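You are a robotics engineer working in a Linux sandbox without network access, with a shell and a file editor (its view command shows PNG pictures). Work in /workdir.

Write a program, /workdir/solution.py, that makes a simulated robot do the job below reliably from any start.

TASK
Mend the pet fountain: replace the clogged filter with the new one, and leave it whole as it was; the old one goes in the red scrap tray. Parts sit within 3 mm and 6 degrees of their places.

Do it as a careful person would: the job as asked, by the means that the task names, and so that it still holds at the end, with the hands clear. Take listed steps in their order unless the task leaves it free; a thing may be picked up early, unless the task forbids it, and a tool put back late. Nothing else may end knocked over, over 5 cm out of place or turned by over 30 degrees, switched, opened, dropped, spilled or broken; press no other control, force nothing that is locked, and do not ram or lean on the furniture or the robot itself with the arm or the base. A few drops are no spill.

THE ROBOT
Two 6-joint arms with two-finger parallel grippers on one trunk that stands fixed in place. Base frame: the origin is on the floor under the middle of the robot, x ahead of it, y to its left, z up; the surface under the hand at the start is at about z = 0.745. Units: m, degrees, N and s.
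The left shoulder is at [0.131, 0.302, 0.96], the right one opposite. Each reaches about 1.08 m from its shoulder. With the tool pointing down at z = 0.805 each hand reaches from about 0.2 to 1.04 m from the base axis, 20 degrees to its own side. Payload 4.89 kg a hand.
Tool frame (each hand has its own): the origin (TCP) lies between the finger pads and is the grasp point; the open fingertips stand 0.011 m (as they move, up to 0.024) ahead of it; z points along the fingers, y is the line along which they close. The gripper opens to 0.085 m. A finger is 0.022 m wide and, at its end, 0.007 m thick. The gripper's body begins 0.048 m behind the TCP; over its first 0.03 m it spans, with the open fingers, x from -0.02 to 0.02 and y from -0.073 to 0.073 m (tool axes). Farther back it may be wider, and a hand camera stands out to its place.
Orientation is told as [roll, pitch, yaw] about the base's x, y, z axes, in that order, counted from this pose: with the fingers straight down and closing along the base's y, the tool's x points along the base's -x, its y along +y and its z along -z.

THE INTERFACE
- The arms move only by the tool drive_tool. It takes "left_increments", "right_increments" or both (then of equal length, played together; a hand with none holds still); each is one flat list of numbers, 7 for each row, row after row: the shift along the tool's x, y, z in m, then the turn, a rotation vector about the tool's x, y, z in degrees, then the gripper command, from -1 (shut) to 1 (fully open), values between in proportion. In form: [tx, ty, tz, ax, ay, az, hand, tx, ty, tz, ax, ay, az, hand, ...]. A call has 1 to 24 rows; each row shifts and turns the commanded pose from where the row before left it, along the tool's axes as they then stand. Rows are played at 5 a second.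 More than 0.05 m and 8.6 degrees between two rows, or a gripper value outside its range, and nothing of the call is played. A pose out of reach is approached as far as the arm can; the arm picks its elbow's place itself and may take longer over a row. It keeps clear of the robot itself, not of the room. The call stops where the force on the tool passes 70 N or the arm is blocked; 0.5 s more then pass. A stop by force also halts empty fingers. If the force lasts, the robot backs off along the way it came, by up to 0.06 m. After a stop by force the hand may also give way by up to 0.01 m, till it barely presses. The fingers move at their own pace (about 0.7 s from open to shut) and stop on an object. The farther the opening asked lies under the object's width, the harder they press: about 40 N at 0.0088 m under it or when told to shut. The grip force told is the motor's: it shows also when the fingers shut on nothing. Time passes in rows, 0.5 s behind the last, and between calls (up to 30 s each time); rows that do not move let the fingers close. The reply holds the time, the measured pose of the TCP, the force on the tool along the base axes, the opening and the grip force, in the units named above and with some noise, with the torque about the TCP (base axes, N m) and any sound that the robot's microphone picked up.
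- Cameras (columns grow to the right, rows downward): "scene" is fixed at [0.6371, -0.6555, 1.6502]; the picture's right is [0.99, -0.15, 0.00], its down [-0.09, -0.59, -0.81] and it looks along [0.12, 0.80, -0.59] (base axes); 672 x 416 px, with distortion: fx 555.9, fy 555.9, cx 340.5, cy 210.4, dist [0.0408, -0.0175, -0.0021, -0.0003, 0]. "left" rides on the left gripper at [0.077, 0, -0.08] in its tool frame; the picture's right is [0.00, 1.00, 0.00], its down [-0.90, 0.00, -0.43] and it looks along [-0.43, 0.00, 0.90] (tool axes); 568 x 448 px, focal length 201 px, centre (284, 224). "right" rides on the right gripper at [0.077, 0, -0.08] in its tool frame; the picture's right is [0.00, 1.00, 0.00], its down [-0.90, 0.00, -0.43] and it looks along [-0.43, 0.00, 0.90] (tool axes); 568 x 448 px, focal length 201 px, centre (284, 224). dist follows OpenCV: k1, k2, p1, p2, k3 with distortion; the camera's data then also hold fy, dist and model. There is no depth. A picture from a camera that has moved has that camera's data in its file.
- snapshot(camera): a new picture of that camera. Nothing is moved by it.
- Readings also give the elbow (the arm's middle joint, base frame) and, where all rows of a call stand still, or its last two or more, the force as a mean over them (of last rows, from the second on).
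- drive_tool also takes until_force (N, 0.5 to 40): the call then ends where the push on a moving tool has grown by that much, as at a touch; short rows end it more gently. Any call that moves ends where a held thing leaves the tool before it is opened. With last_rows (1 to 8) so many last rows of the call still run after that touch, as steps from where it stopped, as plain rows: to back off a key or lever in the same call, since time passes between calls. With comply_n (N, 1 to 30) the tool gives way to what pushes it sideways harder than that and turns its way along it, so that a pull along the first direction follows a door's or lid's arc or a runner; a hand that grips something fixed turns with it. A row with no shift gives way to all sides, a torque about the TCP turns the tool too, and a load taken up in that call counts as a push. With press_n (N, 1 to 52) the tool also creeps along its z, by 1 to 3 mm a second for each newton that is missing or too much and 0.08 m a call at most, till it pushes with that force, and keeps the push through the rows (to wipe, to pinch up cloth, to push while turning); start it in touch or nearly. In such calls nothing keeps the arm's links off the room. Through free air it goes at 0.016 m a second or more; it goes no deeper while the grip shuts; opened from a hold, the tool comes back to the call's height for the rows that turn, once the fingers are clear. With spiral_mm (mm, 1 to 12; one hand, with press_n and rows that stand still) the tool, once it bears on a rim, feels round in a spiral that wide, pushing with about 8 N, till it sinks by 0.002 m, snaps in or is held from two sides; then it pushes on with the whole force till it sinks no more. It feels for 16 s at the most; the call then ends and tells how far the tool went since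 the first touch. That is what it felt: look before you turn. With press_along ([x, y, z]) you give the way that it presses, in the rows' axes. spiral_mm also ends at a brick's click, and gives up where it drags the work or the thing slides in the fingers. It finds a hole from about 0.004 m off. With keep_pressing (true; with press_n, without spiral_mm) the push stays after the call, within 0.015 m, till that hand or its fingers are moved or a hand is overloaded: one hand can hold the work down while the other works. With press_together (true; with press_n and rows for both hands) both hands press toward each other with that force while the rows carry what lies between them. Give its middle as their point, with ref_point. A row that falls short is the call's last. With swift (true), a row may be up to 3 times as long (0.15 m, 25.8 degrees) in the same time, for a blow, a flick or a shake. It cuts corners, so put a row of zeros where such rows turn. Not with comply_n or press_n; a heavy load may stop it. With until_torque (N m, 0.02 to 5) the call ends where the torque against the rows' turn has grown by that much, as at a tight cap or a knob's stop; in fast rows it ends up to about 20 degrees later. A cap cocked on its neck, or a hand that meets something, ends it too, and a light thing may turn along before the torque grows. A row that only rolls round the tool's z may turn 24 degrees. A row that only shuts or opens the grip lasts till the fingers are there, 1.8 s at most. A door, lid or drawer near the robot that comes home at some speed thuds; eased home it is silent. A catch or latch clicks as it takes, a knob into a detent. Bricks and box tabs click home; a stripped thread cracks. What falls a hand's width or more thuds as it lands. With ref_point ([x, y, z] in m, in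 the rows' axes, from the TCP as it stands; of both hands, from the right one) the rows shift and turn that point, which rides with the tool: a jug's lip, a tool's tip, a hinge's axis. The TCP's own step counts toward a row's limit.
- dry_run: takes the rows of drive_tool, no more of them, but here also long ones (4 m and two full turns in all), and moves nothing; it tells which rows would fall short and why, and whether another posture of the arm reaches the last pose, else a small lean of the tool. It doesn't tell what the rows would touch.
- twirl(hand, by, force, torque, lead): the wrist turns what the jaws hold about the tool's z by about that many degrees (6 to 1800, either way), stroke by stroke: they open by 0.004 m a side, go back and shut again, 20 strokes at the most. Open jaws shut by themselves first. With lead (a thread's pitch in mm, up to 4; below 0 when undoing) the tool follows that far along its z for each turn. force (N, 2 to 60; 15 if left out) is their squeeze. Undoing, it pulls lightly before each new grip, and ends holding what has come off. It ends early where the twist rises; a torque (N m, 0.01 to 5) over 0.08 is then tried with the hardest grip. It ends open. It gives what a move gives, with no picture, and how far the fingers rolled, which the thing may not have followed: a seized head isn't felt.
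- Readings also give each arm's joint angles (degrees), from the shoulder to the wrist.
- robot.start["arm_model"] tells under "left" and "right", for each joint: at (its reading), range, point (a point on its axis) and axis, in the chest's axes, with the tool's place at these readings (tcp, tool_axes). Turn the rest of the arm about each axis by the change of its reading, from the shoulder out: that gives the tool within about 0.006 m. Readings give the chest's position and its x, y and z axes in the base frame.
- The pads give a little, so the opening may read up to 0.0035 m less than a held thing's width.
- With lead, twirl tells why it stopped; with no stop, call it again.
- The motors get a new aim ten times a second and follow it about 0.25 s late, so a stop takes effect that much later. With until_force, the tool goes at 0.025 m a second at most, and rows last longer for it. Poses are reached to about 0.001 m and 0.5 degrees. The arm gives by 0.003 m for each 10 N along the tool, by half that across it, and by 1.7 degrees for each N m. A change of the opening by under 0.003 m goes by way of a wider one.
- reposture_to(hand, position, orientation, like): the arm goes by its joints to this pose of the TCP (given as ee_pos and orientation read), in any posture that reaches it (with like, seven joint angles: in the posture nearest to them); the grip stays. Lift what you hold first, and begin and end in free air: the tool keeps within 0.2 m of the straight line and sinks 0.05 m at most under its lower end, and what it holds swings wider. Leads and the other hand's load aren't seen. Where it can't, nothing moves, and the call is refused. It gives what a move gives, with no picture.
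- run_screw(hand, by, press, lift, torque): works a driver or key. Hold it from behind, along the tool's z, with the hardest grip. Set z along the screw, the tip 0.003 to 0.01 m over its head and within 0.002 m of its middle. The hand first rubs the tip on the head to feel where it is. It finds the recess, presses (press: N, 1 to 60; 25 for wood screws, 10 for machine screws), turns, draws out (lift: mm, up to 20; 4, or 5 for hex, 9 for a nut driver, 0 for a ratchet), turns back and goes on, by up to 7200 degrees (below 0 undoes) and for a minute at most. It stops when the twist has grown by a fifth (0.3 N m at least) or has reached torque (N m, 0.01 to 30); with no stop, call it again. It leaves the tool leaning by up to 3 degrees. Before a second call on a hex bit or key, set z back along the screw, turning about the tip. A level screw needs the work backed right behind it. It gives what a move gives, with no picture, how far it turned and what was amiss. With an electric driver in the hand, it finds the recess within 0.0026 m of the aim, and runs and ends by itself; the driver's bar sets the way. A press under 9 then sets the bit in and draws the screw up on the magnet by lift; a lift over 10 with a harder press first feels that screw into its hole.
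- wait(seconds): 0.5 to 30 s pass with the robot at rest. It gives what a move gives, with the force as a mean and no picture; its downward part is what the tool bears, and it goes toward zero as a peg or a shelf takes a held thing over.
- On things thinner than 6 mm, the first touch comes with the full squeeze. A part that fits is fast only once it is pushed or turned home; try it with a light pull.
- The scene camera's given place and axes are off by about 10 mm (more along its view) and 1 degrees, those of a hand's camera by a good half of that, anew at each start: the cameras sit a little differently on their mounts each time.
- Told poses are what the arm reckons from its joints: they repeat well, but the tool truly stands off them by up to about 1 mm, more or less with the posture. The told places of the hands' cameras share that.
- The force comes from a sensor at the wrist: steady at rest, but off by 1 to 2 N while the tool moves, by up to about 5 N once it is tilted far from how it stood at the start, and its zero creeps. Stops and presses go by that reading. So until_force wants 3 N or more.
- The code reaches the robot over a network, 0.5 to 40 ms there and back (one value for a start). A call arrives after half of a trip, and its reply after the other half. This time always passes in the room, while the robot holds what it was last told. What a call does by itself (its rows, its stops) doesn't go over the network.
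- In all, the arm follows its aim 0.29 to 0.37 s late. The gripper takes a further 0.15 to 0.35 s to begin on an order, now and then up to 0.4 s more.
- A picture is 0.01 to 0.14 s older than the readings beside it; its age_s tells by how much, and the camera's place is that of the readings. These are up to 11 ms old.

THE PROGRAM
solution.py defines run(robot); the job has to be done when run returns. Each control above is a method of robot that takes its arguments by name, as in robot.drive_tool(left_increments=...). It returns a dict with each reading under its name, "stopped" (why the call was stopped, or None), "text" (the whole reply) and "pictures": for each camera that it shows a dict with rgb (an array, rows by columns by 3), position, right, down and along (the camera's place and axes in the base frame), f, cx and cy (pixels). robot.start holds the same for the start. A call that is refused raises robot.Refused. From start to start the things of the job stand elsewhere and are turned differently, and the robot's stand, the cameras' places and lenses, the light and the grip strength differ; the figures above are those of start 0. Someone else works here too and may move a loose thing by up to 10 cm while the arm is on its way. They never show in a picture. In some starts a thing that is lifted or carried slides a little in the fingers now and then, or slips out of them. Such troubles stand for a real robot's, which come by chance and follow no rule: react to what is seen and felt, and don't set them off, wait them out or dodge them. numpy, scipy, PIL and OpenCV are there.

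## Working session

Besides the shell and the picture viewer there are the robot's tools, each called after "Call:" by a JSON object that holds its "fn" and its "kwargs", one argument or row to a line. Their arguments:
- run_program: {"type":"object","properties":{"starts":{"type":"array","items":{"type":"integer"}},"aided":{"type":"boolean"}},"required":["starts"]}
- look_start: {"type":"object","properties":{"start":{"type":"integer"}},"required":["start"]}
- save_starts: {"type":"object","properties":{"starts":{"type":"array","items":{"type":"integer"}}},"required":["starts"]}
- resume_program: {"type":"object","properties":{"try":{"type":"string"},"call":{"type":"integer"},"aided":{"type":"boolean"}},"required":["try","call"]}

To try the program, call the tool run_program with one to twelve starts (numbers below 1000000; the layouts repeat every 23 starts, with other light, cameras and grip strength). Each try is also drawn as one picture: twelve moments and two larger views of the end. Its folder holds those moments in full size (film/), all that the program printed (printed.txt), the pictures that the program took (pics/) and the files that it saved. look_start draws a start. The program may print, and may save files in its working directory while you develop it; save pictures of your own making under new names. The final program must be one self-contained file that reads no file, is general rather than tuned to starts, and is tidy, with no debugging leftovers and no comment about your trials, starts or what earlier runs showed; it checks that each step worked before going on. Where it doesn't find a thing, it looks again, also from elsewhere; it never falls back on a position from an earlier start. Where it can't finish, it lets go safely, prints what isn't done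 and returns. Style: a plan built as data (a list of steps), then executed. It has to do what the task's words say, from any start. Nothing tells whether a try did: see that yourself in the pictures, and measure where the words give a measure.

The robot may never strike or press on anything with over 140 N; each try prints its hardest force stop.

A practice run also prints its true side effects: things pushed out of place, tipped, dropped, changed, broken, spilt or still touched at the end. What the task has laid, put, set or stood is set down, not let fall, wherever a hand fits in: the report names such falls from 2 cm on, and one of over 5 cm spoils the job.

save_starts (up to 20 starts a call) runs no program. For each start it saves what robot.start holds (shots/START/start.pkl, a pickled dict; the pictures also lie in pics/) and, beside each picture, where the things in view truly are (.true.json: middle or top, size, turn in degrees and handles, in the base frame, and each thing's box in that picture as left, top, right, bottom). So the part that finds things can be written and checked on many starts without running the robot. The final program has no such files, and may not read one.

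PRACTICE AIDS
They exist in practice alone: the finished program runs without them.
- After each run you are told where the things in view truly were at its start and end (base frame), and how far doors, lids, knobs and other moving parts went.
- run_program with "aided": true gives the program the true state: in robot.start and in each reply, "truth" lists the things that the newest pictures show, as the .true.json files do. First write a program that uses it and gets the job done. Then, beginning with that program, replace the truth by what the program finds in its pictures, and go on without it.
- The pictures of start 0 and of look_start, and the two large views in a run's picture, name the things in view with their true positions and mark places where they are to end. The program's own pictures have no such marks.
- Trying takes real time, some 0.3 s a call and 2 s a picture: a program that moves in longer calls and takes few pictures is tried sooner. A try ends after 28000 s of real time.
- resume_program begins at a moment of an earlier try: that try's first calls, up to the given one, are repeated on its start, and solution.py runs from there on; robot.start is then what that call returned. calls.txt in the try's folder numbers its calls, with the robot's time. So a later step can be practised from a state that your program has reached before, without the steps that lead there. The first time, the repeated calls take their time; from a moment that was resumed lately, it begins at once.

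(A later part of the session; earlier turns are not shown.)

```bash
cd /workdir && ls && cat lib1.py && cat exp.py
```

```text
clear.py
clear2.py
clear3.py
exp.py
geo.py
kin.py
leafs.py
lib0.py
lib1.py
mont.py
my
ortho.py
pics
runs
shots
solution.py
start0
summ.py
import numpy as np, pickle, time
from scipy.spatial.transform import Rotation as Rot
R0=np.diag([-1.,1.,-1.]); Z=np.array([0,0,1.])
LOG=[]
def ori(yaw=0,pitch=0,roll=0):
    return Rot.from_euler('xyz',[roll,pitch,yaw],degrees=True).as_matrix()@R0
def tip(w): return 0.011+np.sqrt(0.0571**2-(w/2-0.0049)**2)-0.043
def heard(r): return [l for l in r['text'].split('\n') if 'heard' in l]
class Arm:
    def __init__(s,robot,side='left'):
        s.r=robot; s.side=side; s.last=robot.start; s.g=1.0; s.sync()
    def sync(s):
        s.p,s.R=s.meas()
    def meas(s):
        o=s.last[s.side+'_orientation']
        return np.array(s.last[s.side+'_ee_pos']),Rot.from_euler('xyz',o,degrees=True).as_matrix()@R0
    def rows(s,way,step=0.04,turn=7.5):
        p,R=s.p.copy(),s.R.copy(); out=[]
        for q,Q in way:
            q=np.array(q,float); Q=R if Q is None else Q
            rv=Rot.from_matrix(R.T@Q).as_rotvec()
            n=max(1,int(np.ceil(max(np.linalg.norm(q-p)/step,np.degrees(np.linalg.norm(rv))/turn))))
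            d=(q-p)/n; dR=Rot.from_rotvec(rv/n).as_matrix()
            for i in range(n):
                out.append(list(R.T@d)+list(np.degrees(rv/n))+[s.g]); R=R@dR
            p=q
        return out,p,R
    def call(s,rows,**k):
        s.last=s.r.drive_tool(**{s.side+'_increments':[float(v) for r in rows for v in r]},**k); return s.last
    def go(s,q,Q=None,step=0.04,turn=7.5,tag='',**k):
        p0=s.p.copy()
        rows,p,R=s.rows([(q,Q)],step,turn)
        for i in range(0,len(rows),24):
            r=s.call(rows[i:i+24],**k)
            if r['stopped']: break
        s.p,s.R=p,R
        s.show(tag)
        if r['stopped']:
            if 'on the row' in r['stopped']:
                d=(p-p0)/np.linalg.norm(p-p0); s.p=p0+d*((s.meas()[0]-p0)@d)
            else: s.sync()
        return r
    def width(s,w): s.g=float(np.clip(w/0.0425-1,-1,1))
    def grip(s,w,n=1,tag='',**k):
        s.width(w); r=s.call([[0]*6+[s.g]]*n,**k); s.show(tag+' grip %.4f'%w); return r
    def show(s,tag):
        r=s.last; a=s.side; p,R=s.meas()
        print('%6.1f'%r['clock'],a[0],tag,r[a+'_ee_pos'],'err',np.round((p-s.p)*1000,1),np.round(np.degrees(Rot.from_matrix(R@s.R.T).as_rotvec()),1),'F',r[a+'_force'],'w',r[a+'_width'],r[a+'_finger_force'],(r['stopped'] or '')[:110], *heard(r))
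    def snap(s,cam=None,name=''):
        cam=cam or s.side
        r=s.r.snapshot(camera=cam)
        LOG.append(dict(name=name,cam=cam,reply={k:v for k,v in r.items()}))
        return r
def run(robot):
    try: job(robot)
    finally:
        pickle.dump(LOG,open('log.pkl','wb'))
        print('\n'*2+' '*1500)
def job(robot):
    a=Arm(robot); b=Arm(robot,'right')
    T={}
    def see(r,*names):
        for t in r.get('truth',[]):
            T[t['name']]=t
            if t['name'] in names: print('      *',t['name'],t.get('centre'),t['yaw'],t.get('tilt'),t.get('foot_top_z'))
    see(robot.start)
    c=np.array(T['yellow spout']['centre'])*[1,1,0]
    u=np.array([1,1,0])/2**.5; v=np.array([-1,1,0])/2**.5
    a.go([a.p[0],a.p[1],1.13],ori(0))
    a.go(c+[-0.2,-0.05,1.15],ori(0)); see(a.snap(name='over'))
    s35,c35=np.sin(np.radians(35)),np.cos(np.radians(35))
    def edge(x,y,yaw,back=0,h=0.12,beta=30):
        t=np.radians(yaw); U=np.array([np.cos(t),np.sin(t),0]); V=np.cross(Z,U); W=V*s35+Z*c35
        zt=np.cos(np.radians(beta))*U-np.sin(np.radians(beta))*W; xt=np.sin(np.radians(beta))*U+np.cos(np.radians(beta))*W
        p=np.array([x,y,0.745])-0.094*V-0.21*U+W*h+0.026*U-(0.024+back)*zt
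        return p,np.stack([-xt,np.cross(zt,-xt),zt],1) if LOW else np.stack([xt,np.cross(zt,xt),zt],1)
    LOW=False
    lf=T['pet fountain leaflet']; home=(*lf['centre'][:2],lf['yaw']); away=(*(c+0.15*u+0.44*v)[:2],45)
    print(home,away)
    def slide(A,B):
        p,R=edge(*A,back=0.07)
        b.go([0.48,-0.1,1.0],ori(-70)); print(b.last['right_joint angles'])
        b.go([0.45,0.05,0.97],ori(-125)); print(b.last['right_joint angles'])
        b.width(0.05)
        b.go(p+[0,-0.03,0.03],R); print(b.last['right_joint angles'])
        b.go(p,R); see(b.snap(name='leaf pre'),'pet fountain leaflet')
        b.go(*edge(*A),step=0.015); b.snap(name='leaf at')
        b.grip(0); see(b.snap(name='leaf held'),'pet fountain leaflet'); b.snap('scene')
        for k in (1/3,2/3,1):
            b.go(*edge(*(np.array(A)*(1-k)+np.array(B)*k)),step=0.012,turn=2); print(b.last['right_joint angles'],b.last['right_wrist_torque'])
        see(b.snap('scene'),'pet fountain leaflet')
        b.grip(0.05)
        p,R=edge(*B,back=0.07); b.go(p,R,step=0.02); see(b.snap(name='leaf left'),'pet fountain leaflet')
        b.go([0.45,0.05,0.97],ori(-125))
        b.go([0.45,-0.3,1.05],ori(-70))
    slide(home,away)
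    def take(w,z,zfoot,spot,name,sq=0.009):
        a.width(w+0.02)
        a.go(c+Z*0.92,ori(0)); see(a.snap(name=name+' above'),name)
        a.go(c+Z*z,ori(0),step=0.02)
        a.grip(w-sq); a.snap(name=name+' gripped')
        up=z+0.868-zfoot
        a.go(c+Z*up,ori(0),step=0.01); see(a.snap(name=name+' lifted'),name,'filter cage')
        a.go(spot+Z*up,ori(0))
        a.go(spot+Z*(z-zfoot+0.755+0.01),ori(0),step=0.02)
        a.go(spot+Z*(z-zfoot+0.755-0.005),ori(0),step=0.003,until_force=3)
        a.grip(w+0.02)
        a.go(spot+Z*0.87,ori(0),step=0.02); see(a.snap(name=name+' parked'),name)
        a.go(spot+Z*0.92,ori(0))
    def fit(w,z,zfoot,name,sq=0.009,under=0,push=8):
        see(a.snap('scene')); p=np.array(T[name]['centre'])*[1,1,0]
        a.width(w+0.02)
        a.go(p+Z*0.92,ori(0)); a.go(p+Z*0.87,ori(0)); see(a.snap(name=name+' before pick'),name)
        p=np.array(T[name]['centre'])*[1,1,0]; foot=T[name]['foot_top_z'][0]-under
        a.go(p+Z*0.86,ori(0)); a.go(p+Z*(foot+z-zfoot),ori(0),step=0.02)
        a.grip(w-sq); a.snap(name=name+' picked')
        up=z+0.868-zfoot
        a.go(p+Z*up,ori(0),step=0.02); a.go(c+Z*up,ori(0)); see(a.snap(name=name+' carried'),name,'filter cage')
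        a.go(c+Z*(z-0.003),ori(0),step=0.004,until_force=push,tag='insert'); see(a.snap(name=name+' in'),name,'filter cage')
        a.grip(w+0.02); a.go(c+Z*0.92,ori(0),step=0.02); see(a.snap(name=name+' fitted'),name,'filter cage')
    take(0.036,0.8766,0.852,c-0.125*u+0.09*v,'yellow spout')
    take(0.054,0.8485,0.826,c-0.195*u+0.085*v,'blue fountain dome')
    take(0.032,0.8344,0.770,c-0.13*u+0.22*v if c[0]>0.9 else c-0.19*u-0.1*v,'drinking disc') if c[0]<0.9 else take(0.032,0.8344,0.770,c-0.19*u-0.04*v,'drinking disc')
    az,tilt=30,48
    Rt=ori(az-180,tilt); e=np.array([np.cos(np.radians(az)),np.sin(np.radians(az)),0])
    a.width(0.062)
    a.go(c+Z*0.92-0.03*e,ori(-75)); a.go(c+Z*0.92-0.03*e,ori(az-180)); a.go(c+Z*0.90-0.03*e,Rt); print(a.last['left_joint angles']); see(a.snap(name='old above'),'clogged filter')
    g=c-0.011*e+Z*(0.782+0.026)
    a.go(g+Z*0.05,Rt,step=0.02); a.go(g,Rt,step=0.01,until_force=5); a.snap('scene')
    a.grip(0.038); a.snap(name='old gripped')
    a.go(g+Z*0.087,Rt,step=0.01); see(a.snap(name='old lifted'),'clogged filter')
    t=np.array(T['pet scrap']['top'])*[1,1,0]-0.02*u-0.011*e
    a.go(g+Z*0.087+0.1*u,Rt); a.go(t+Z*0.83,Rt,step=0.025); see(a.snap(name='tray'),'clogged filter'); print(a.last['left_joint angles'])
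    a.go(t+Z*0.778,Rt,step=0.004,until_force=3); print(a.last['left_joint angles']); a.snap('scene')
    a.grip(0.056); a.go(a.p-0.05*Rt[:,2]+0.03*Z,Rt,step=0.015); see(a.snap(name='tray left'),'clogged filter','red scrap tray','pet fountain leaflet')
    a.go(c+Z*0.93-0.03*e,Rt); a.go(c+Z*0.93-0.03*e,ori(az-180)); a.go(c+Z*0.93-0.03*e,ori(-75)); a.go(c+Z*0.93-0.03*e,ori(0))
    fit(0.046,0.8135,0.782,'new filter')
    fit(0.032,0.8344,0.770,'drinking disc',under=0.034)
    fit(0.054,0.8485,0.826,'blue fountain dome')
    fit(0.036,0.8766,0.852,'yellow spout',push=15)
    a.go(c+[-0.2,-0.05,1.15],ori(0))
    see(a.snap(name='over')); lf=T['pet fountain leaflet']
    slide((*lf['centre'][:2],lf['yaw']),home)
```

```bash
cd /workdir && cut -c1-220 runs/009_start8/printed.txt | head -220
```

```text
   1.5 l  [0.4027, 0.2502, 1.1294] err [ 0.  -0.5 -0.6] [-0.1 -0.   0.1] F [0.2, 0.0, 0.1] w 0.0853 0.0 
   4.0 l  [0.7183, 0.1477, 1.15] err [-0.7 -0.3  0. ] [ 0. -0. -0.] F [0.4, -0.6, -0.3] w 0.0853 0.0 
(0.808, 0.43, 46.0) (np.float64(0.7139390334559013), np.float64(0.615193000900063), 45)
   6.7 r  [0.4801, -0.1003, 1.0002] err [ 0.1 -0.3  0.2] [ 0.1 -0.2  0. ] F [-0.3, 0.1, -0.1] w 0.0853 0.1 
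[22.6, 5.9, 0.0, 105.1, 111.2, 90.0, 92.6]
   8.9 r  [0.4493, 0.05, 0.9709] err [-0.7  0.   0.9] [-0.2 -0.1  0. ] F [-0.5, 1.1, -0.2] w 0.0853 0.1 
[37.7, 18.3, 0.0, 94.2, 112.5, 90.2, 162.7]
  11.4 r  [0.6214, 0.2099, 0.9128] err [-0.9 -0.4  1. ] [ 0.1  0.3 -0.2] F [1.5, 1.4, -0.3] w 0.0505 0.0 
[43.2, 51.7, 0.0, 88.3, 204.8, 104.2, 147.9]
  12.5 r  [0.6219, 0.24, 0.8826] err [-0.4 -0.3  0.8] [ 0.1  0.2 -0.2] F [2.0, 1.6, -0.4] w 0.0505 0.1 
      * pet fountain leaflet [0.808, 0.43, 0.878] 46.0 0 [0.745, 1.01]
  14.2 r  [0.6785, 0.2695, 0.8543] err [-0.4 -0.5  1.2] [ 0.1  0.2 -0.2] F [1.6, 1.4, 0.0] w 0.0505 0.1 
  15.8 r  grip 0.0000 [0.6787, 0.2693, 0.8562] err [-0.2 -0.7  3.1] [ 1.4  1.  -0.5] F [2.4, 0.7, 4.2] w 0.004 39.8 
      * pet fountain leaflet [0.803, 0.436, 0.878] 44.0 0 [0.745, 1.011]
  17.7 r  [0.6474, 0.3306, 0.8582] err [ 0.8 -1.9  5.1] [ 1.5  0.7 -0.4] F [6.1, 0.3, 6.8] w 0.004 38.9 
[48.7, 69.0, 0.0, 59.8, 193.2, 109.1, 151.8] [0.45, 0.71, -0.37]
  19.7 r  [0.6151, 0.3936, 0.859] err [ 0.8 -1.4  5.9] [ 1.6  0.7 -0.1] F [2.8, -2.0, 6.5] w 0.0037 39.0 
[53.5, 74.2, 0.0, 47.8, 185.6, 113.6, 154.1] [0.78, 0.22, -0.13]
  21.6 r  [0.5833, 0.4551, 0.8589] err [ 1.2 -2.4  5.8] [ 1.4  0.8 -0.4] F [4.7, -0.6, 6.8] w 0.0037 39.2 
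[58.0, 82.2, 0.0, 30.0, 174.5, 118.0, 156.7] [0.54, 0.42, -0.44]
      * pet fountain leaflet [0.709, 0.622, 0.88] 43.0 1 [0.745, 1.015]
  23.9 r  grip 0.0500 [0.5832, 0.4553, 0.8594] err [ 1.1 -2.2  6.3] [ 2.3  1.4 -0.9] F [1.3, 0.9, -0.5] w 0.0499 0.1 
  25.4 r  [0.5251, 0.4278, 0.8826] err [ 0.1 -1.   0.8] [ 0.2 -0.2  0.2] F [1.8, 1.2, -0.6] w 0.0499 0.0 
      * pet fountain leaflet [0.71, 0.62, 0.878] 44.0 0 [0.745, 1.01]
  28.1 r  [0.45, 0.0492, 0.9718] err [ 0.  -0.8  1.8] [ 0.2 -0.1  0.2] F [0.1, 0.2, -0.5] w 0.0499 0.0 
  30.5 r  [0.4508, -0.301, 1.0522] err [ 0.8 -1.   2.2] [0.4 0.1 0.2] F [-0.1, 0.2, 0.3] w 0.0499 0.0 
  32.8 l  [0.9182, 0.197, 0.9206] err [-0.8 -1.   0.6] [-0.1 -0.   0.1] F [-0.1, 0.2, -0.1] w 0.0564 0.2 
      * yellow spout [0.919, 0.198, 0.86] 45.0 0 [0.852, 0.869]
  34.1 l  [0.9187, 0.1974, 0.8766] err [-0.3 -0.6  0. ] [-0.1 -0.   0.1] F [-0.5, -0.1, -0.1] w 0.0564 0.1 
  36.1 l  grip 0.0270 [0.9187, 0.1982, 0.8772] err [-0.3  0.2  0.6] [0.2 0.  0.2] F [0.2, 2.7, 0.1] w 0.0347 41.9 
  37.2 l  [0.9188, 0.1968, 0.8932] err [-0.2 -1.2  0.6] [ 0.1 -0.1  0.1] F [0.2, -0.3, -0.5] w 0.0347 41.7  heard: pop
      * yellow spout [0.919, 0.197, 0.877] 45.0 0 [0.868, 0.885]
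  38.6 l  [0.7667, 0.1733, 0.8924] err [-0.3  0.  -0.2] [ 0.1 -0.1  0.1] F [0.0, 0.1, -0.3] w 0.0347 41.3 
  40.5 l  [0.7668, 0.173, 0.7897] err [-0.2 -0.3  0.1] [0.1 0.  0.1] F [-0.4, 0.1, -0.4] w 0.0347 41.9 
  42.2 l  [0.767, 0.173, 0.7801] err [ 0.  -0.3  5.5] [0.1 0.  0.1] F [0.3, -0.5, 0.5] w 0.0347 42.0 stopped in row 6 (left hand): the force on the tool changed by as much as was asked; the commanded pose now li
  43.5 l  grip 0.0560 [0.767, 0.173, 0.7801] err [ 0.  -0.3  0. ] [0.1 0.  0.1] F [0.2, -0.6, -0.4] w 0.0555 0.0 
  45.2 l  [0.7668, 0.1731, 0.8701] err [-0.2 -0.2  0.1] [0.1 0.  0.1] F [-0.2, 0.0, -0.4] w 0.0555 0.1 
      * yellow spout [0.767, 0.173, 0.763] 45.0 0 [0.755, 0.772]
  46.2 l  [0.7667, 0.1733, 0.9202] err [-0.3  0.   0.2] [ 0.1 -0.1  0.1] F [-0.1, 0.0, -0.2] w 0.0555 0.0 
  47.7 l  [0.9187, 0.1973, 0.9197] err [-0.3 -0.7 -0.3] [0.1 0.  0.1] F [-0.2, 0.3, 0.1] w 0.0747 0.2 
      * blue fountain dome [0.919, 0.198, 0.837] 45.0 0 [0.826, 0.849]
  49.2 l  [0.9183, 0.1976, 0.8491] err [-0.7 -0.4  0.6] [ 0.1 -0.1  0.1] F [0.2, -0.7, 0.2] w 0.0747 0.1 
  51.3 l  grip 0.0450 [0.9183, 0.1976, 0.8489] err [-0.7 -0.4  0.4] [ 0.1 -0.1  0.1] F [0.3, -0.2, 0.5] w 0.0521 41.8 
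  53.0 l  [0.9187, 0.1975, 0.8903] err [-0.3 -0.5 -0.2] [ 0.1 -0.1  0.1] F [-0.3, -0.4, -1.3] w 0.0521 42.1 
      * blue fountain dome [0.919, 0.198, 0.879] 45.0 1 [0.867, 0.891]
  54.9 l  [0.7204, 0.1198, 0.8904] err [-0.6 -0.4 -0.1] [ 0.1 -0.1  0.1] F [0.0, -0.2, -1.0] w 0.0521 41.8 
  56.7 l  [0.721, 0.1198, 0.7868] err [-0.  -0.4 -0.7] [ 0.1 -0.1  0.1] F [0.2, -0.3, -0.2] w 0.0521 41.7 
  58.5 l  [0.7208, 0.1198, 0.7782] err [-0.2 -0.4  5.7] [ 0.1 -0.1  0.1] F [0.2, -0.8, 0.1] w 0.0521 41.6 stopped in row 6 (left hand): the force on the tool changed by as much as was asked; the commanded pose now li
  59.9 l  grip 0.0740 [0.7207, 0.1198, 0.7782] err [-0.3 -0.4  0. ] [ 0.1 -0.1  0.1] F [-0.4, -0.2, -0.6] w 0.0744 0.1 
  61.6 l  [0.7206, 0.1201, 0.8702] err [-0.4 -0.1  0.2] [ 0.1 -0.1  0.1] F [-0.3, -0.1, -0.8] w 0.0744 0.1 
      * blue fountain dome [0.721, 0.12, 0.766] 45.0 0 [0.755, 0.778]
  62.7 l  [0.7212, 0.1199, 0.9199] err [ 0.2 -0.3 -0.1] [ 0.1 -0.1  0.1] F [-0.4, -0.7, -0.4] w 0.0744 0.1 
  64.5 l  [0.9182, 0.197, 0.9202] err [-0.8 -1.   0.2] [0.1 0.  0.1] F [-0.4, -0.5, -0.5] w 0.0524 0.0 
      * drinking disc [0.919, 0.198, 0.815] 45.0 0 [0.804, 0.826]
  66.2 l  [0.9186, 0.1974, 0.8345] err [-0.4 -0.6  0.1] [ 0.1 -0.1  0.1] F [-0.2, 0.0, 0.0] w 0.0524 0.1 
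  68.3 l  grip 0.0230 [0.9186, 0.1975, 0.8344] err [-0.4 -0.5  0. ] [ 0.1 -0.1  0.1] F [0.1, 0.2, -0.1] w 0.0307 42.0 
  71.0 l  [0.919, 0.1973, 0.9326] err [ 0.  -0.7  0.2] [ 0.1 -0.1  0.1] F [-0.2, -0.1, -2.2] w 0.0307 41.7 
      * drinking disc [0.919, 0.197, 0.913] 45.0 0 [0.902, 0.924]
  72.7 l  [0.8123, 0.0352, 0.9325] err [-0.6 -0.2  0.1] [ 0.1 -0.1  0.1] F [0.1, -0.1, -1.7] w 0.0307 42.5 
  74.6 l  [0.8132, 0.035, 0.8292] err [ 0.3 -0.4 -0.2] [ 0.1 -0.1  0.1] F [-0.3, -0.3, -1.0] w 0.0307 42.0 
  76.4 l  [0.8129, 0.0353, 0.8195] err [-0.  -0.1  5.1] [ 0.1 -0.1  0.1] F [0.3, -0.2, 0.5] w 0.0307 41.3 stopped in row 6 (left hand): the force on the tool changed by as much as was asked; the commanded pose now li
  77.7 l  grip 0.0520 [0.8129, 0.0353, 0.8195] err [-0.  -0.1  0. ] [ 0.1 -0.1  0.1] F [0.0, -0.1, -0.2] w 0.0524 0.0 
  78.9 l  [0.8127, 0.0352, 0.8702] err [-0.2 -0.2  0.2] [ 0.1 -0.1  0.1] F [-0.6, -0.5, -0.5] w 0.0524 0.0 
      * drinking disc [0.813, 0.035, 0.8] 45.0 0 [0.789, 0.811]
  80.0 l  [0.8126, 0.0351, 0.9196] err [-0.3 -0.3 -0.4] [ 0.1 -0.1  0.1] F [0.1, -0.5, -0.5] w 0.0524 0.0 
  82.9 l  [0.8923, 0.1827, 0.9196] err [-0.7 -0.3 -0.4] [-0.1  0.1 -0. ] F [0.6, -0.3, -0.1] w 0.0623 0.1 
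  85.5 l  [0.8923, 0.1827, 0.9196] err [-0.7 -0.3 -0.4] [ 0.1  0.2 -0.2] F [-0.2, -0.1, -0.6] w 0.0623 0.1 
  87.7 l  [0.8929, 0.1826, 0.9001] err [-0.1 -0.4  0.1] [ 0.1  0.  -0. ] F [0.8, 0.4, -0.7] w 0.0623 0.1 
[15.5, 52.3, 0.0, 71.8, 161.9, 122.0, -145.8]
      * clogged filter [0.919, 0.198, 0.791] 45.0 0 [0.782, 0.8]
  89.0 l  [0.9091, 0.1923, 0.8576] err [-0.4 -0.2 -0.4] [ 0.1  0.  -0. ] F [0.2, 0.5, -1.0] w 0.0623 0.0 
  91.7 l  [0.9094, 0.1925, 0.8077] err [-0.1  0.  -0.3] [ 0.1  0.  -0. ] F [0.2, 0.5, -0.8] w 0.0623 0.2 
  93.1 l  grip 0.0380 [0.9093, 0.1925, 0.8077] err [-0.2  0.  -0.3] [ 0.1  0.  -0. ] F [0.3, 0.3, -0.2] w 0.044 37.0 
  95.6 l  [0.9093, 0.1927, 0.895] err [-0.2  0.2  0. ] [ 0.1  0.  -0. ] F [0.5, 0.8, -1.5] w 0.044 36.7 
      * clogged filter [0.919, 0.198, 0.878] 45.0 0 [0.869, 0.887]
  96.9 l  [0.9792, 0.2628, 0.8953] err [-1.  -0.4  0.3] [ 0.   0.1 -0. ] F [-0.5, 0.4, -1.3] w 0.044 36.6 
  99.0 l  [1.0976, 0.3589, 0.8304] err [ 0.3 -0.5  0.4] [ 0.1  0.  -0. ] F [0.2, 0.9, -1.4] w 0.044 36.2 
      * clogged filter [1.108, 0.365, 0.813] 45.0 0 [0.804, 0.822]
[1.1, 87.0, 0.0, 11.6, 142.1, 112.6, -158.1]
 102.3 l  [1.0975, 0.3591, 0.7847] err [ 0.2 -0.3  6.7] [ 0.1  0.  -0. ] F [-0.1, 0.6, -0.8] w 0.044 36.6 stopped in row 13 (left hand): the force on the tool changed by as much as was asked; the commanded pose now l
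[1.1, 93.0, 0.0, 5.8, 142.3, 112.6, -158.1]
 104.2 l  grip 0.0560 [1.0974, 0.3592, 0.7847] err [ 0.1 -0.2  0. ] [ 0.1  0.  -0. ] F [-0.3, 0.8, -0.7] w 0.0561 0.1 
 105.9 l  [1.065, 0.3403, 0.8481] err [-0.2 -0.5 -0.1] [ 0.1  0.  -0. ] F [0.2, 0.4, -1.0] w 0.0561 0.1 
      * clogged filter [1.106, 0.366, 0.768] 45.0 0 [0.759, 0.777]
      * red scrap tray [1.119, 0.38, 0.766] 45.0 0 [0.755, 0.777]
      * pet fountain leaflet [0.71, 0.62, 0.878] 44.0 0 [0.745, 1.01]
 108.0 l  [0.8929, 0.1834, 0.9291] err [-0.1  0.4 -0.9] [ 0.  -0.1 -0.1] F [0.3, 0.4, -1.0] w 0.0561 0.1 
 110.0 l  [0.8929, 0.1826, 0.9303] err [-0.1 -0.4  0.3] [-0.  -0.1  0.2] F [0.2, -0.2, -0.7] w 0.0561 0.0 
 112.9 l  [0.8929, 0.1828, 0.93] err [-0.1 -0.2  0. ] [ 0.1 -0.2 -0.1] F [-0.2, -0.4, -0.4] w 0.0561 0.1 
 115.8 l  [0.8928, 0.1827, 0.929] err [-0.2 -0.3 -1. ] [ 0.3 -0.  -0.2] F [0.2, 0.1, -0.3] w 0.0561 0.0 
 118.4 l  [0.795, -0.1049, 0.9195] err [ 6.  23.1 -0.5] [-0.2 -0.2 -0.2] F [-0.1, -0.7, 0.0] w 0.066 0.0 
 119.5 l  [0.7953, -0.1042, 0.8691] err [ 6.3 23.8 -0.9] [-0.1  0.  -0.2] F [0.0, -0.2, -0.2] w 0.066 0.1 
      * new filter [0.789, -0.128, 0.764] 132.0 0 [0.755, 0.773]
 120.3 l  [0.7954, -0.1043, 0.8598] err [ 6.4 23.7 -0.2] [-0.1  0.  -0.2] F [-0.3, -0.5, -0.3] w 0.066 0.1 
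 121.8 l  [0.7956, -0.1052, 0.7894] err [ 6.6 22.8  2.9] [-0.5 -0.1 -0.2] F [-1.0, -1.2, 5.8] w 0.0667 2.0 
 123.3 l  grip 0.0370 [0.7971, -0.1067, 0.7935] err [ 8.1 21.3  7. ] [-0.7 -0.4 -0.3] F [0.4, -3.5, 12.2] w 0.0381 3.3 
 124.3 l  [0.7958, -0.1044, 0.7973] err [   6.8   23.6 -102.2] [-0.3 -0.1 -0.2] F [-0.1, 0.2, 0.5] w 0.0363 0.0 stopped in row 3 (left hand): the held thing left the tool; the commanded pose is now the measured one
 126.7 l  [0.918, 0.1978, 0.899] err [-1.  -0.2 -0.5] [-0.4  0.  -0.2] F [0.0, -0.3, -0.3] w 0.0369 0.0 
      * filter cage [0.811, 0.022, 0.772] 44.0 0 [0.755, 0.789]
      * new filter [0.791, -0.111, 0.764] 132.0 0 [0.755, 0.773]
 132.0 l insert [0.9183, 0.1977, 0.8115] err [-0.7 -0.3  1. ] [-0.3 -0.2 -0.2] F [-0.8, -0.4, 4.8] w 0.0369 0.1 
      * new filter [0.791, -0.111, 0.764] 132.0 0 [0.755, 0.773]
 133.7 l  grip 0.0660 [0.9181, 0.1977, 0.8115] err [-0.9 -0.3  1. ] [-0.3  0.  -0.2] F [-0.2, 0.0, 0.2] w 0.0667 0.0 
 135.6 l  [0.9185, 0.1981, 0.919] err [-0.5  0.1 -1. ] [-0.3 -0.1 -0.2] F [0.1, 0.1, 0.2] w 0.0667 0.1 
      * filter cage [0.811, 0.022, 0.772] 44.0 0 [0.755, 0.789]
      * new filter [0.791, -0.111, 0.764] 132.0 0 [0.755, 0.773]
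 137.2 l  [0.7879, 0.108, 0.9198] err [-1.1  0.  -0.2] [-0.1  0.  -0.2] F [-0.1, 0.4, -0.6] w 0.0527 0.0 
 138.2 l  [0.7887, 0.1081, 0.8694] err [-0.3  0.1 -0.6] [-0.1  0.2 -0.2] F [0.1, -0.2, -0.7] w 0.0527 0.1 
      * drinking disc [0.789, 0.108, 0.787] 71.0 18 [0.751, 0.824]
 139.2 l  [0.7887, 0.1079, 0.859] err [-0.3 -0.1 -1. ] [-0.1  0.1 -0.2] F [0.2, -0.1, 0.6] w 0.0527 0.0 
 141.5 l  [0.7915, 0.1086, 0.794] err [ 2.5  0.6 12.6] [ 0.5 -0.5 -0.2] F [0.7, 2.4, 25.2] w 0.0561 17.3 
 142.8 l  grip 0.0230 [0.7916, 0.1088, 0.7943] err [ 2.6  0.8 12.9] [ 0.2 -0.6 -0.2] F [1.2, 3.4, 25.0] w 0.0561 31.9 
 144.0 l  [0.7894, 0.108, 0.8232] err [   0.4    0.  -109.2] [ 0.   0.1 -0.2] F [0.9, 0.3, 1.4] w 0.0223 0.1 stopped in row 4 (left hand): the held thing left the tool; the commanded pose is now the measured one
 145.7 l  [0.917, 0.1984, 0.9235] err [-2.   0.4 -8.9] [-0.2  0.  -0.2] F [0.4, -0.2, -0.7] w 0.0229 0.1 
      * filter cage [0.811, 0.022, 0.772] 44.0 0 [0.755, 0.789]
      * drinking disc [0.791, 0.117, 0.785] 72.0 16 [0.752, 0.819]
 150.2 l insert [0.9178, 0.1986, 0.8555] err [-1.2  0.6 24.1] [-0.1  0.  -0.2] F [-0.8, 1.2, -0.8] w 0.0229 0.5 stopped in row 20 (left hand): the force on the tool changed by as much as was asked; the commanded pose now
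      * filter cage [0.811, 0.022, 0.772] 44.0 0 [0.755, 0.789]
      * drinking disc [0.791, 0.117, 0.785] 72.0 16 [0.752, 0.819]
 151.7 l  grip 0.0520 [0.9177, 0.198, 0.856] err [-1.3  0.   0.5] [-0.1  0.  -0.2] F [0.2, 0.3, -0.1] w 0.0521 0.0 
 153.2 l  [0.9181, 0.1986, 0.9203] err [-0.9  0.6  0.3] [-0.1  0.  -0.2] F [0.0, -0.2, -0.7] w 0.0521 0.1 
      * filter cage [0.811, 0.022, 0.772] 44.0 0 [0.755, 0.789]
      * drinking disc [0.791, 0.117, 0.785] 72.0 16 [0.752, 0.819]
 155.1 l  [0.7176, 0.1204, 0.9202] err [-2.4  0.4  0.2] [-0.1 -0.1 -0.2] F [0.8, -0.9, -1.0] w 0.0741 0.1 
 156.1 l  [0.7184, 0.12, 0.8708] err [-1.6  0.   0.8] [-0.1  0.  -0.2] F [0.1, -0.6, 0.1] w 0.0741 0.0 
      * blue fountain dome [0.72, 0.12, 0.766] 45.0 0 [0.755, 0.778]
 157.0 l  [0.7187, 0.1203, 0.8603] err [-1.3  0.3  0.3] [-0.1  0.  -0.2] F [-0.2, 0.0, -0.4] w 0.0741 0.1 
 158.7 l  [0.7207, 0.1179, 0.7999] err [ 0.7 -2.1 22.4] [-0.1 -1.3 -0.3] F [-6.9, -1.6, 44.9] w 0.0809 26.8 
 161.5 l  grip 0.0450 [0.7214, 0.1279, 0.7952] err [ 1.4  7.9 17.7] [ 2.1 -1.4  0.5] F [-4.2, 23.0, 35.4] w 0.066 26.5 
 162.8 l  [0.719, 0.1203, 0.8115] err [ -1.    0.3 -79. ] [ 0.2 -0.2  0. ] F [1.4, 0.2, -1.2] w 0.0459 0.1 stopped in row 4 (left hand): the held thing left the tool; the commanded pose is now the measured one
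 164.7 l  [0.9178, 0.1974, 0.8929] err [-1.2 -0.6  2.4] [ 0.1 -0.3 -0.1] F [0.1, -0.4, -0.4] w 0.0453 0.1 
      * filter cage [0.811, 0.022, 0.772] 44.0 0 [0.755, 0.789]
      * blue fountain dome [0.721, 0.108, 0.766] 48.0 0 [0.755, 0.778]
 167.8 l insert [0.9176, 0.1976, 0.848] err [-1.4 -0.4  2.5] [ 0.1 -0.4 -0.1] F [-0.2, 0.8, -0.2] w 0.0453 0.2 
      * filter cage [0.811, 0.022, 0.772] 44.0 0 [0.755, 0.789]
      * blue fountain dome [0.721, 0.108, 0.766] 48.0 0 [0.755, 0.778]
 169.2 l  grip 0.0740 [0.9187, 0.1976, 0.8479] err [-0.3 -0.4  2.4] [ 0.1 -0.4 -0.1] F [-0.1, 0.1, -0.6] w 0.0744 0.2 
 170.7 l  [0.9175, 0.1974, 0.9219] err [-1.5 -0.6  1.9] [ 0.1 -0.4 -0.1] F [-0.3, -0.2, -0.6] w 0.0744 0.0 
      * filter cage [0.811, 0.022, 0.772] 44.0 0 [0.755, 0.789]
      * blue fountain dome [0.721, 0.108, 0.766] 48.0 0 [0.755, 0.778]
 172.6 l  [0.7475, 0.2006, 0.9217] err [-1.5 -0.4  1.7] [ 0.1 -0.5 -0.1] F [0.0, -0.4, -0.6] w 0.0564 0.0 
 173.6 l  [0.7477, 0.2007, 0.8716] err [-1.3 -0.3  1.6] [ 0.1 -0.4 -0.1] F [0.0, -0.4, -0.4] w 0.0564 0.0 
      * yellow spout [0.749, 0.201, 0.763] 35.0 0 [0.755, 0.772]
 174.5 l  [0.7477, 0.2008, 0.8616] err [-1.3 -0.2  1.6] [ 0.1 -0.4 -0.1] F [-0.2, 0.0, -0.3] w 0.0564 0.0 
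 176.2 l  [0.7488, 0.2005, 0.7837] err [-0.2 -0.5  4.1] [-0.1 -0.4 -0.1] F [-0.4, -0.1, 4.6] w 0.0567 0.5 
 178.1 l  grip 0.0270 [0.7495, 0.2002, 0.785] err [ 0.5 -0.8  5.4] [-0.3 -0.3 -0.1] F [0.0, -2.4, 8.8] w 0.0357 42.7 
 180.0 l  [0.7481, 0.2006, 0.8945] err [-0.9 -0.4  1.9] [ 0.2 -0.1 -0.1] F [0.4, 0.2, -0.7] w 0.0357 41.8 
 181.6 l  [0.9179, 0.1971, 0.895] err [-1.1 -0.9  2.4] [ 0.2 -0.1 -0.2] F [-0.2, 0.4, -0.3] w 0.0357 42.7 
      * filter cage [0.811, 0.022, 0.772] 44.0 0 [0.755, 0.789]
      * yellow spout [0.918, 0.197, 0.874] 35.0 1 [0.865, 0.883]
 183.3 l insert [0.9179, 0.1977, 0.8892] err [-1.1 -0.3 15.6] [ 0.3 -0.5 -0.1] F [-0.7, -0.2, 0.6] w 0.0357 42.0 stopped in row 5 (left hand): the force on the tool changed by as much as was asked; the commanded pose now
      * filter cage [0.811, 0.022, 0.772] 44.0 0 [0.755, 0.789]
      * yellow spout [0.918, 0.198, 0.868] 35.0 4 [0.858, 0.878]
 184.6 l  grip 0.0560 [0.9179, 0.1977, 0.8892] err [-1.1 -0.3  0. ] [ 0.3 -0.5 -0.1] F [0.3, 0.1, -0.2] w 0.0564 0.0 
 185.7 l  [0.918, 0.1974, 0.9199] err [-1.  -0.6 -0.1] [ 0.3 -0.5 -0.1] F [0.2, -0.1, -0.6] w 0.0564 0.1 
      * filter cage [0.811, 0.022, 0.772] 44.0 0 [0.755, 0.789]
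      * yellow spout [0.884, 0.181, 0.768] -74.0 0 [0.76, 0.777]
 188.0 l  [0.7164, 0.1475, 1.1481] err [-2.6 -0.5 -1.9] [ 0.3 -0.4 -0.1] F [0.2, 0.2, -1.0] w 0.0564 0.1 
 189.9 r  [0.4796, -0.1001, 1.002] err [-0.4 -0.1  2. ] [-0.2  0.2  0.1] F [-0.3, 0.0, -0.1] w 0.0499 0.0 
[22.6, 6.0, 0.0, 104.7, 110.5, 90.1, 92.5]
 192.1 r  [0.4495, 0.0494, 0.9724] err [-0.5 -0.6  2.4] [-0.   0.3  0.3] F [0.8, 0.2, 0.0] w 0.0499 0.1 
[37.6, 18.3, 0.0, 94.0, 112.0, 89.9, 162.3]
 194.8 r  [0.517, 0.4062, 0.9141] err [-0.8 -0.7  2.3] [-0.3  0.4 -0.1] F [1.2, 1.5, -0.6] w 0.0499 0.1 
[60.6, 65.0, 0.0, 57.6, 183.4, 121.5, 157.3]
 195.8 r  [0.5166, 0.4361, 0.8845] err [-1.2 -0.8  2.7] [-0.2  0.2 -0.1] F [1.7, 1.6, -0.4] w 0.0499 0.0 
      * pet fountain leaflet [0.71, 0.62, 0.878] 44.0 0 [0.745, 1.01]
 197.5 r  [0.5741, 0.463, 0.8557] err [-1.3 -1.6  2.6] [-0.2  0.2 -0.1] F [2.0, 1.9, -0.9] w 0.0499 0.1 
 199.4 r  grip 0.0000 [0.5746, 0.4639, 0.8578] err [-0.8 -0.7  4.7] [ 1.2  0.9 -0.4] F [1.9, 2.1, 3.0] w 0.0043 39.3 
      * pet fountain leaflet [0.706, 0.626, 0.878] 42.0 0 [0.745, 1.011]
 201.5 r  [0.6076, 0.4006, 0.8579] err [-2.3  0.9  4.8] [1.8 1.1 0.3] F [0.5, 3.9, 3.4] w 0.004 39.0 
[54.3, 74.5, 0.0, 47.0, 184.7, 114.2, 155.0] [0.73, 0.66, 0.09]
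 203.6 r  [0.6425, 0.3353, 0.8574] err [-1.9  0.5  4.3] [1.7 1.3 0.1] F [0.6, 4.3, 3.3] w 0.004 39.6 
[49.0, 68.9, 0.0, 59.7, 192.6, 108.9, 152.4] [0.86, 0.49, 0.14]
 205.6 r  [0.677, 0.2703, 0.8574] err [-1.9  0.3  4.3] [1.6 1.4 0.2] F [-0.5, 4.5, 4.2] w 0.004 39.6 
[43.3, 64.9, 0.0, 69.1, 198.7, 103.1, 149.5] [0.66, 0.72, -0.1]
      * pet fountain leaflet [0.799, 0.44, 0.878] 45.0 0 [0.745, 1.01]
 208.0 r  grip 0.0500 [0.6765, 0.2704, 0.8574] err [-2.4  0.4  4.3] [ 2.7  2.2 -0. ] F [2.2, 1.6, -0.4] w 0.0499 0.0 
 209.4 r  [0.623, 0.2385, 0.8849] err [ 0.7 -1.8  3.1] [2.8 2.1 0. ] F [1.9, 1.8, -0.3] w 0.0499 0.0 
      * pet fountain leaflet [0.799, 0.44, 0.878] 45.0 0 [0.745, 1.01]
 212.0 r  [0.4529, 0.0441, 0.9702] err [ 2.9 -5.9  0.2] [ 3.   1.9 -0.3] F [0.0, 0.5, -0.5] w 0.0499 0.0 
 214.5 r  [0.4547, -0.3091, 1.0338] err [  4.7  -9.1 -16.2] [ 2.8  1.9 -0.2] F [-0.4, 0.7, 0.2] w 0.0499 0.1 


                                                                                                                                                                                                                            
```

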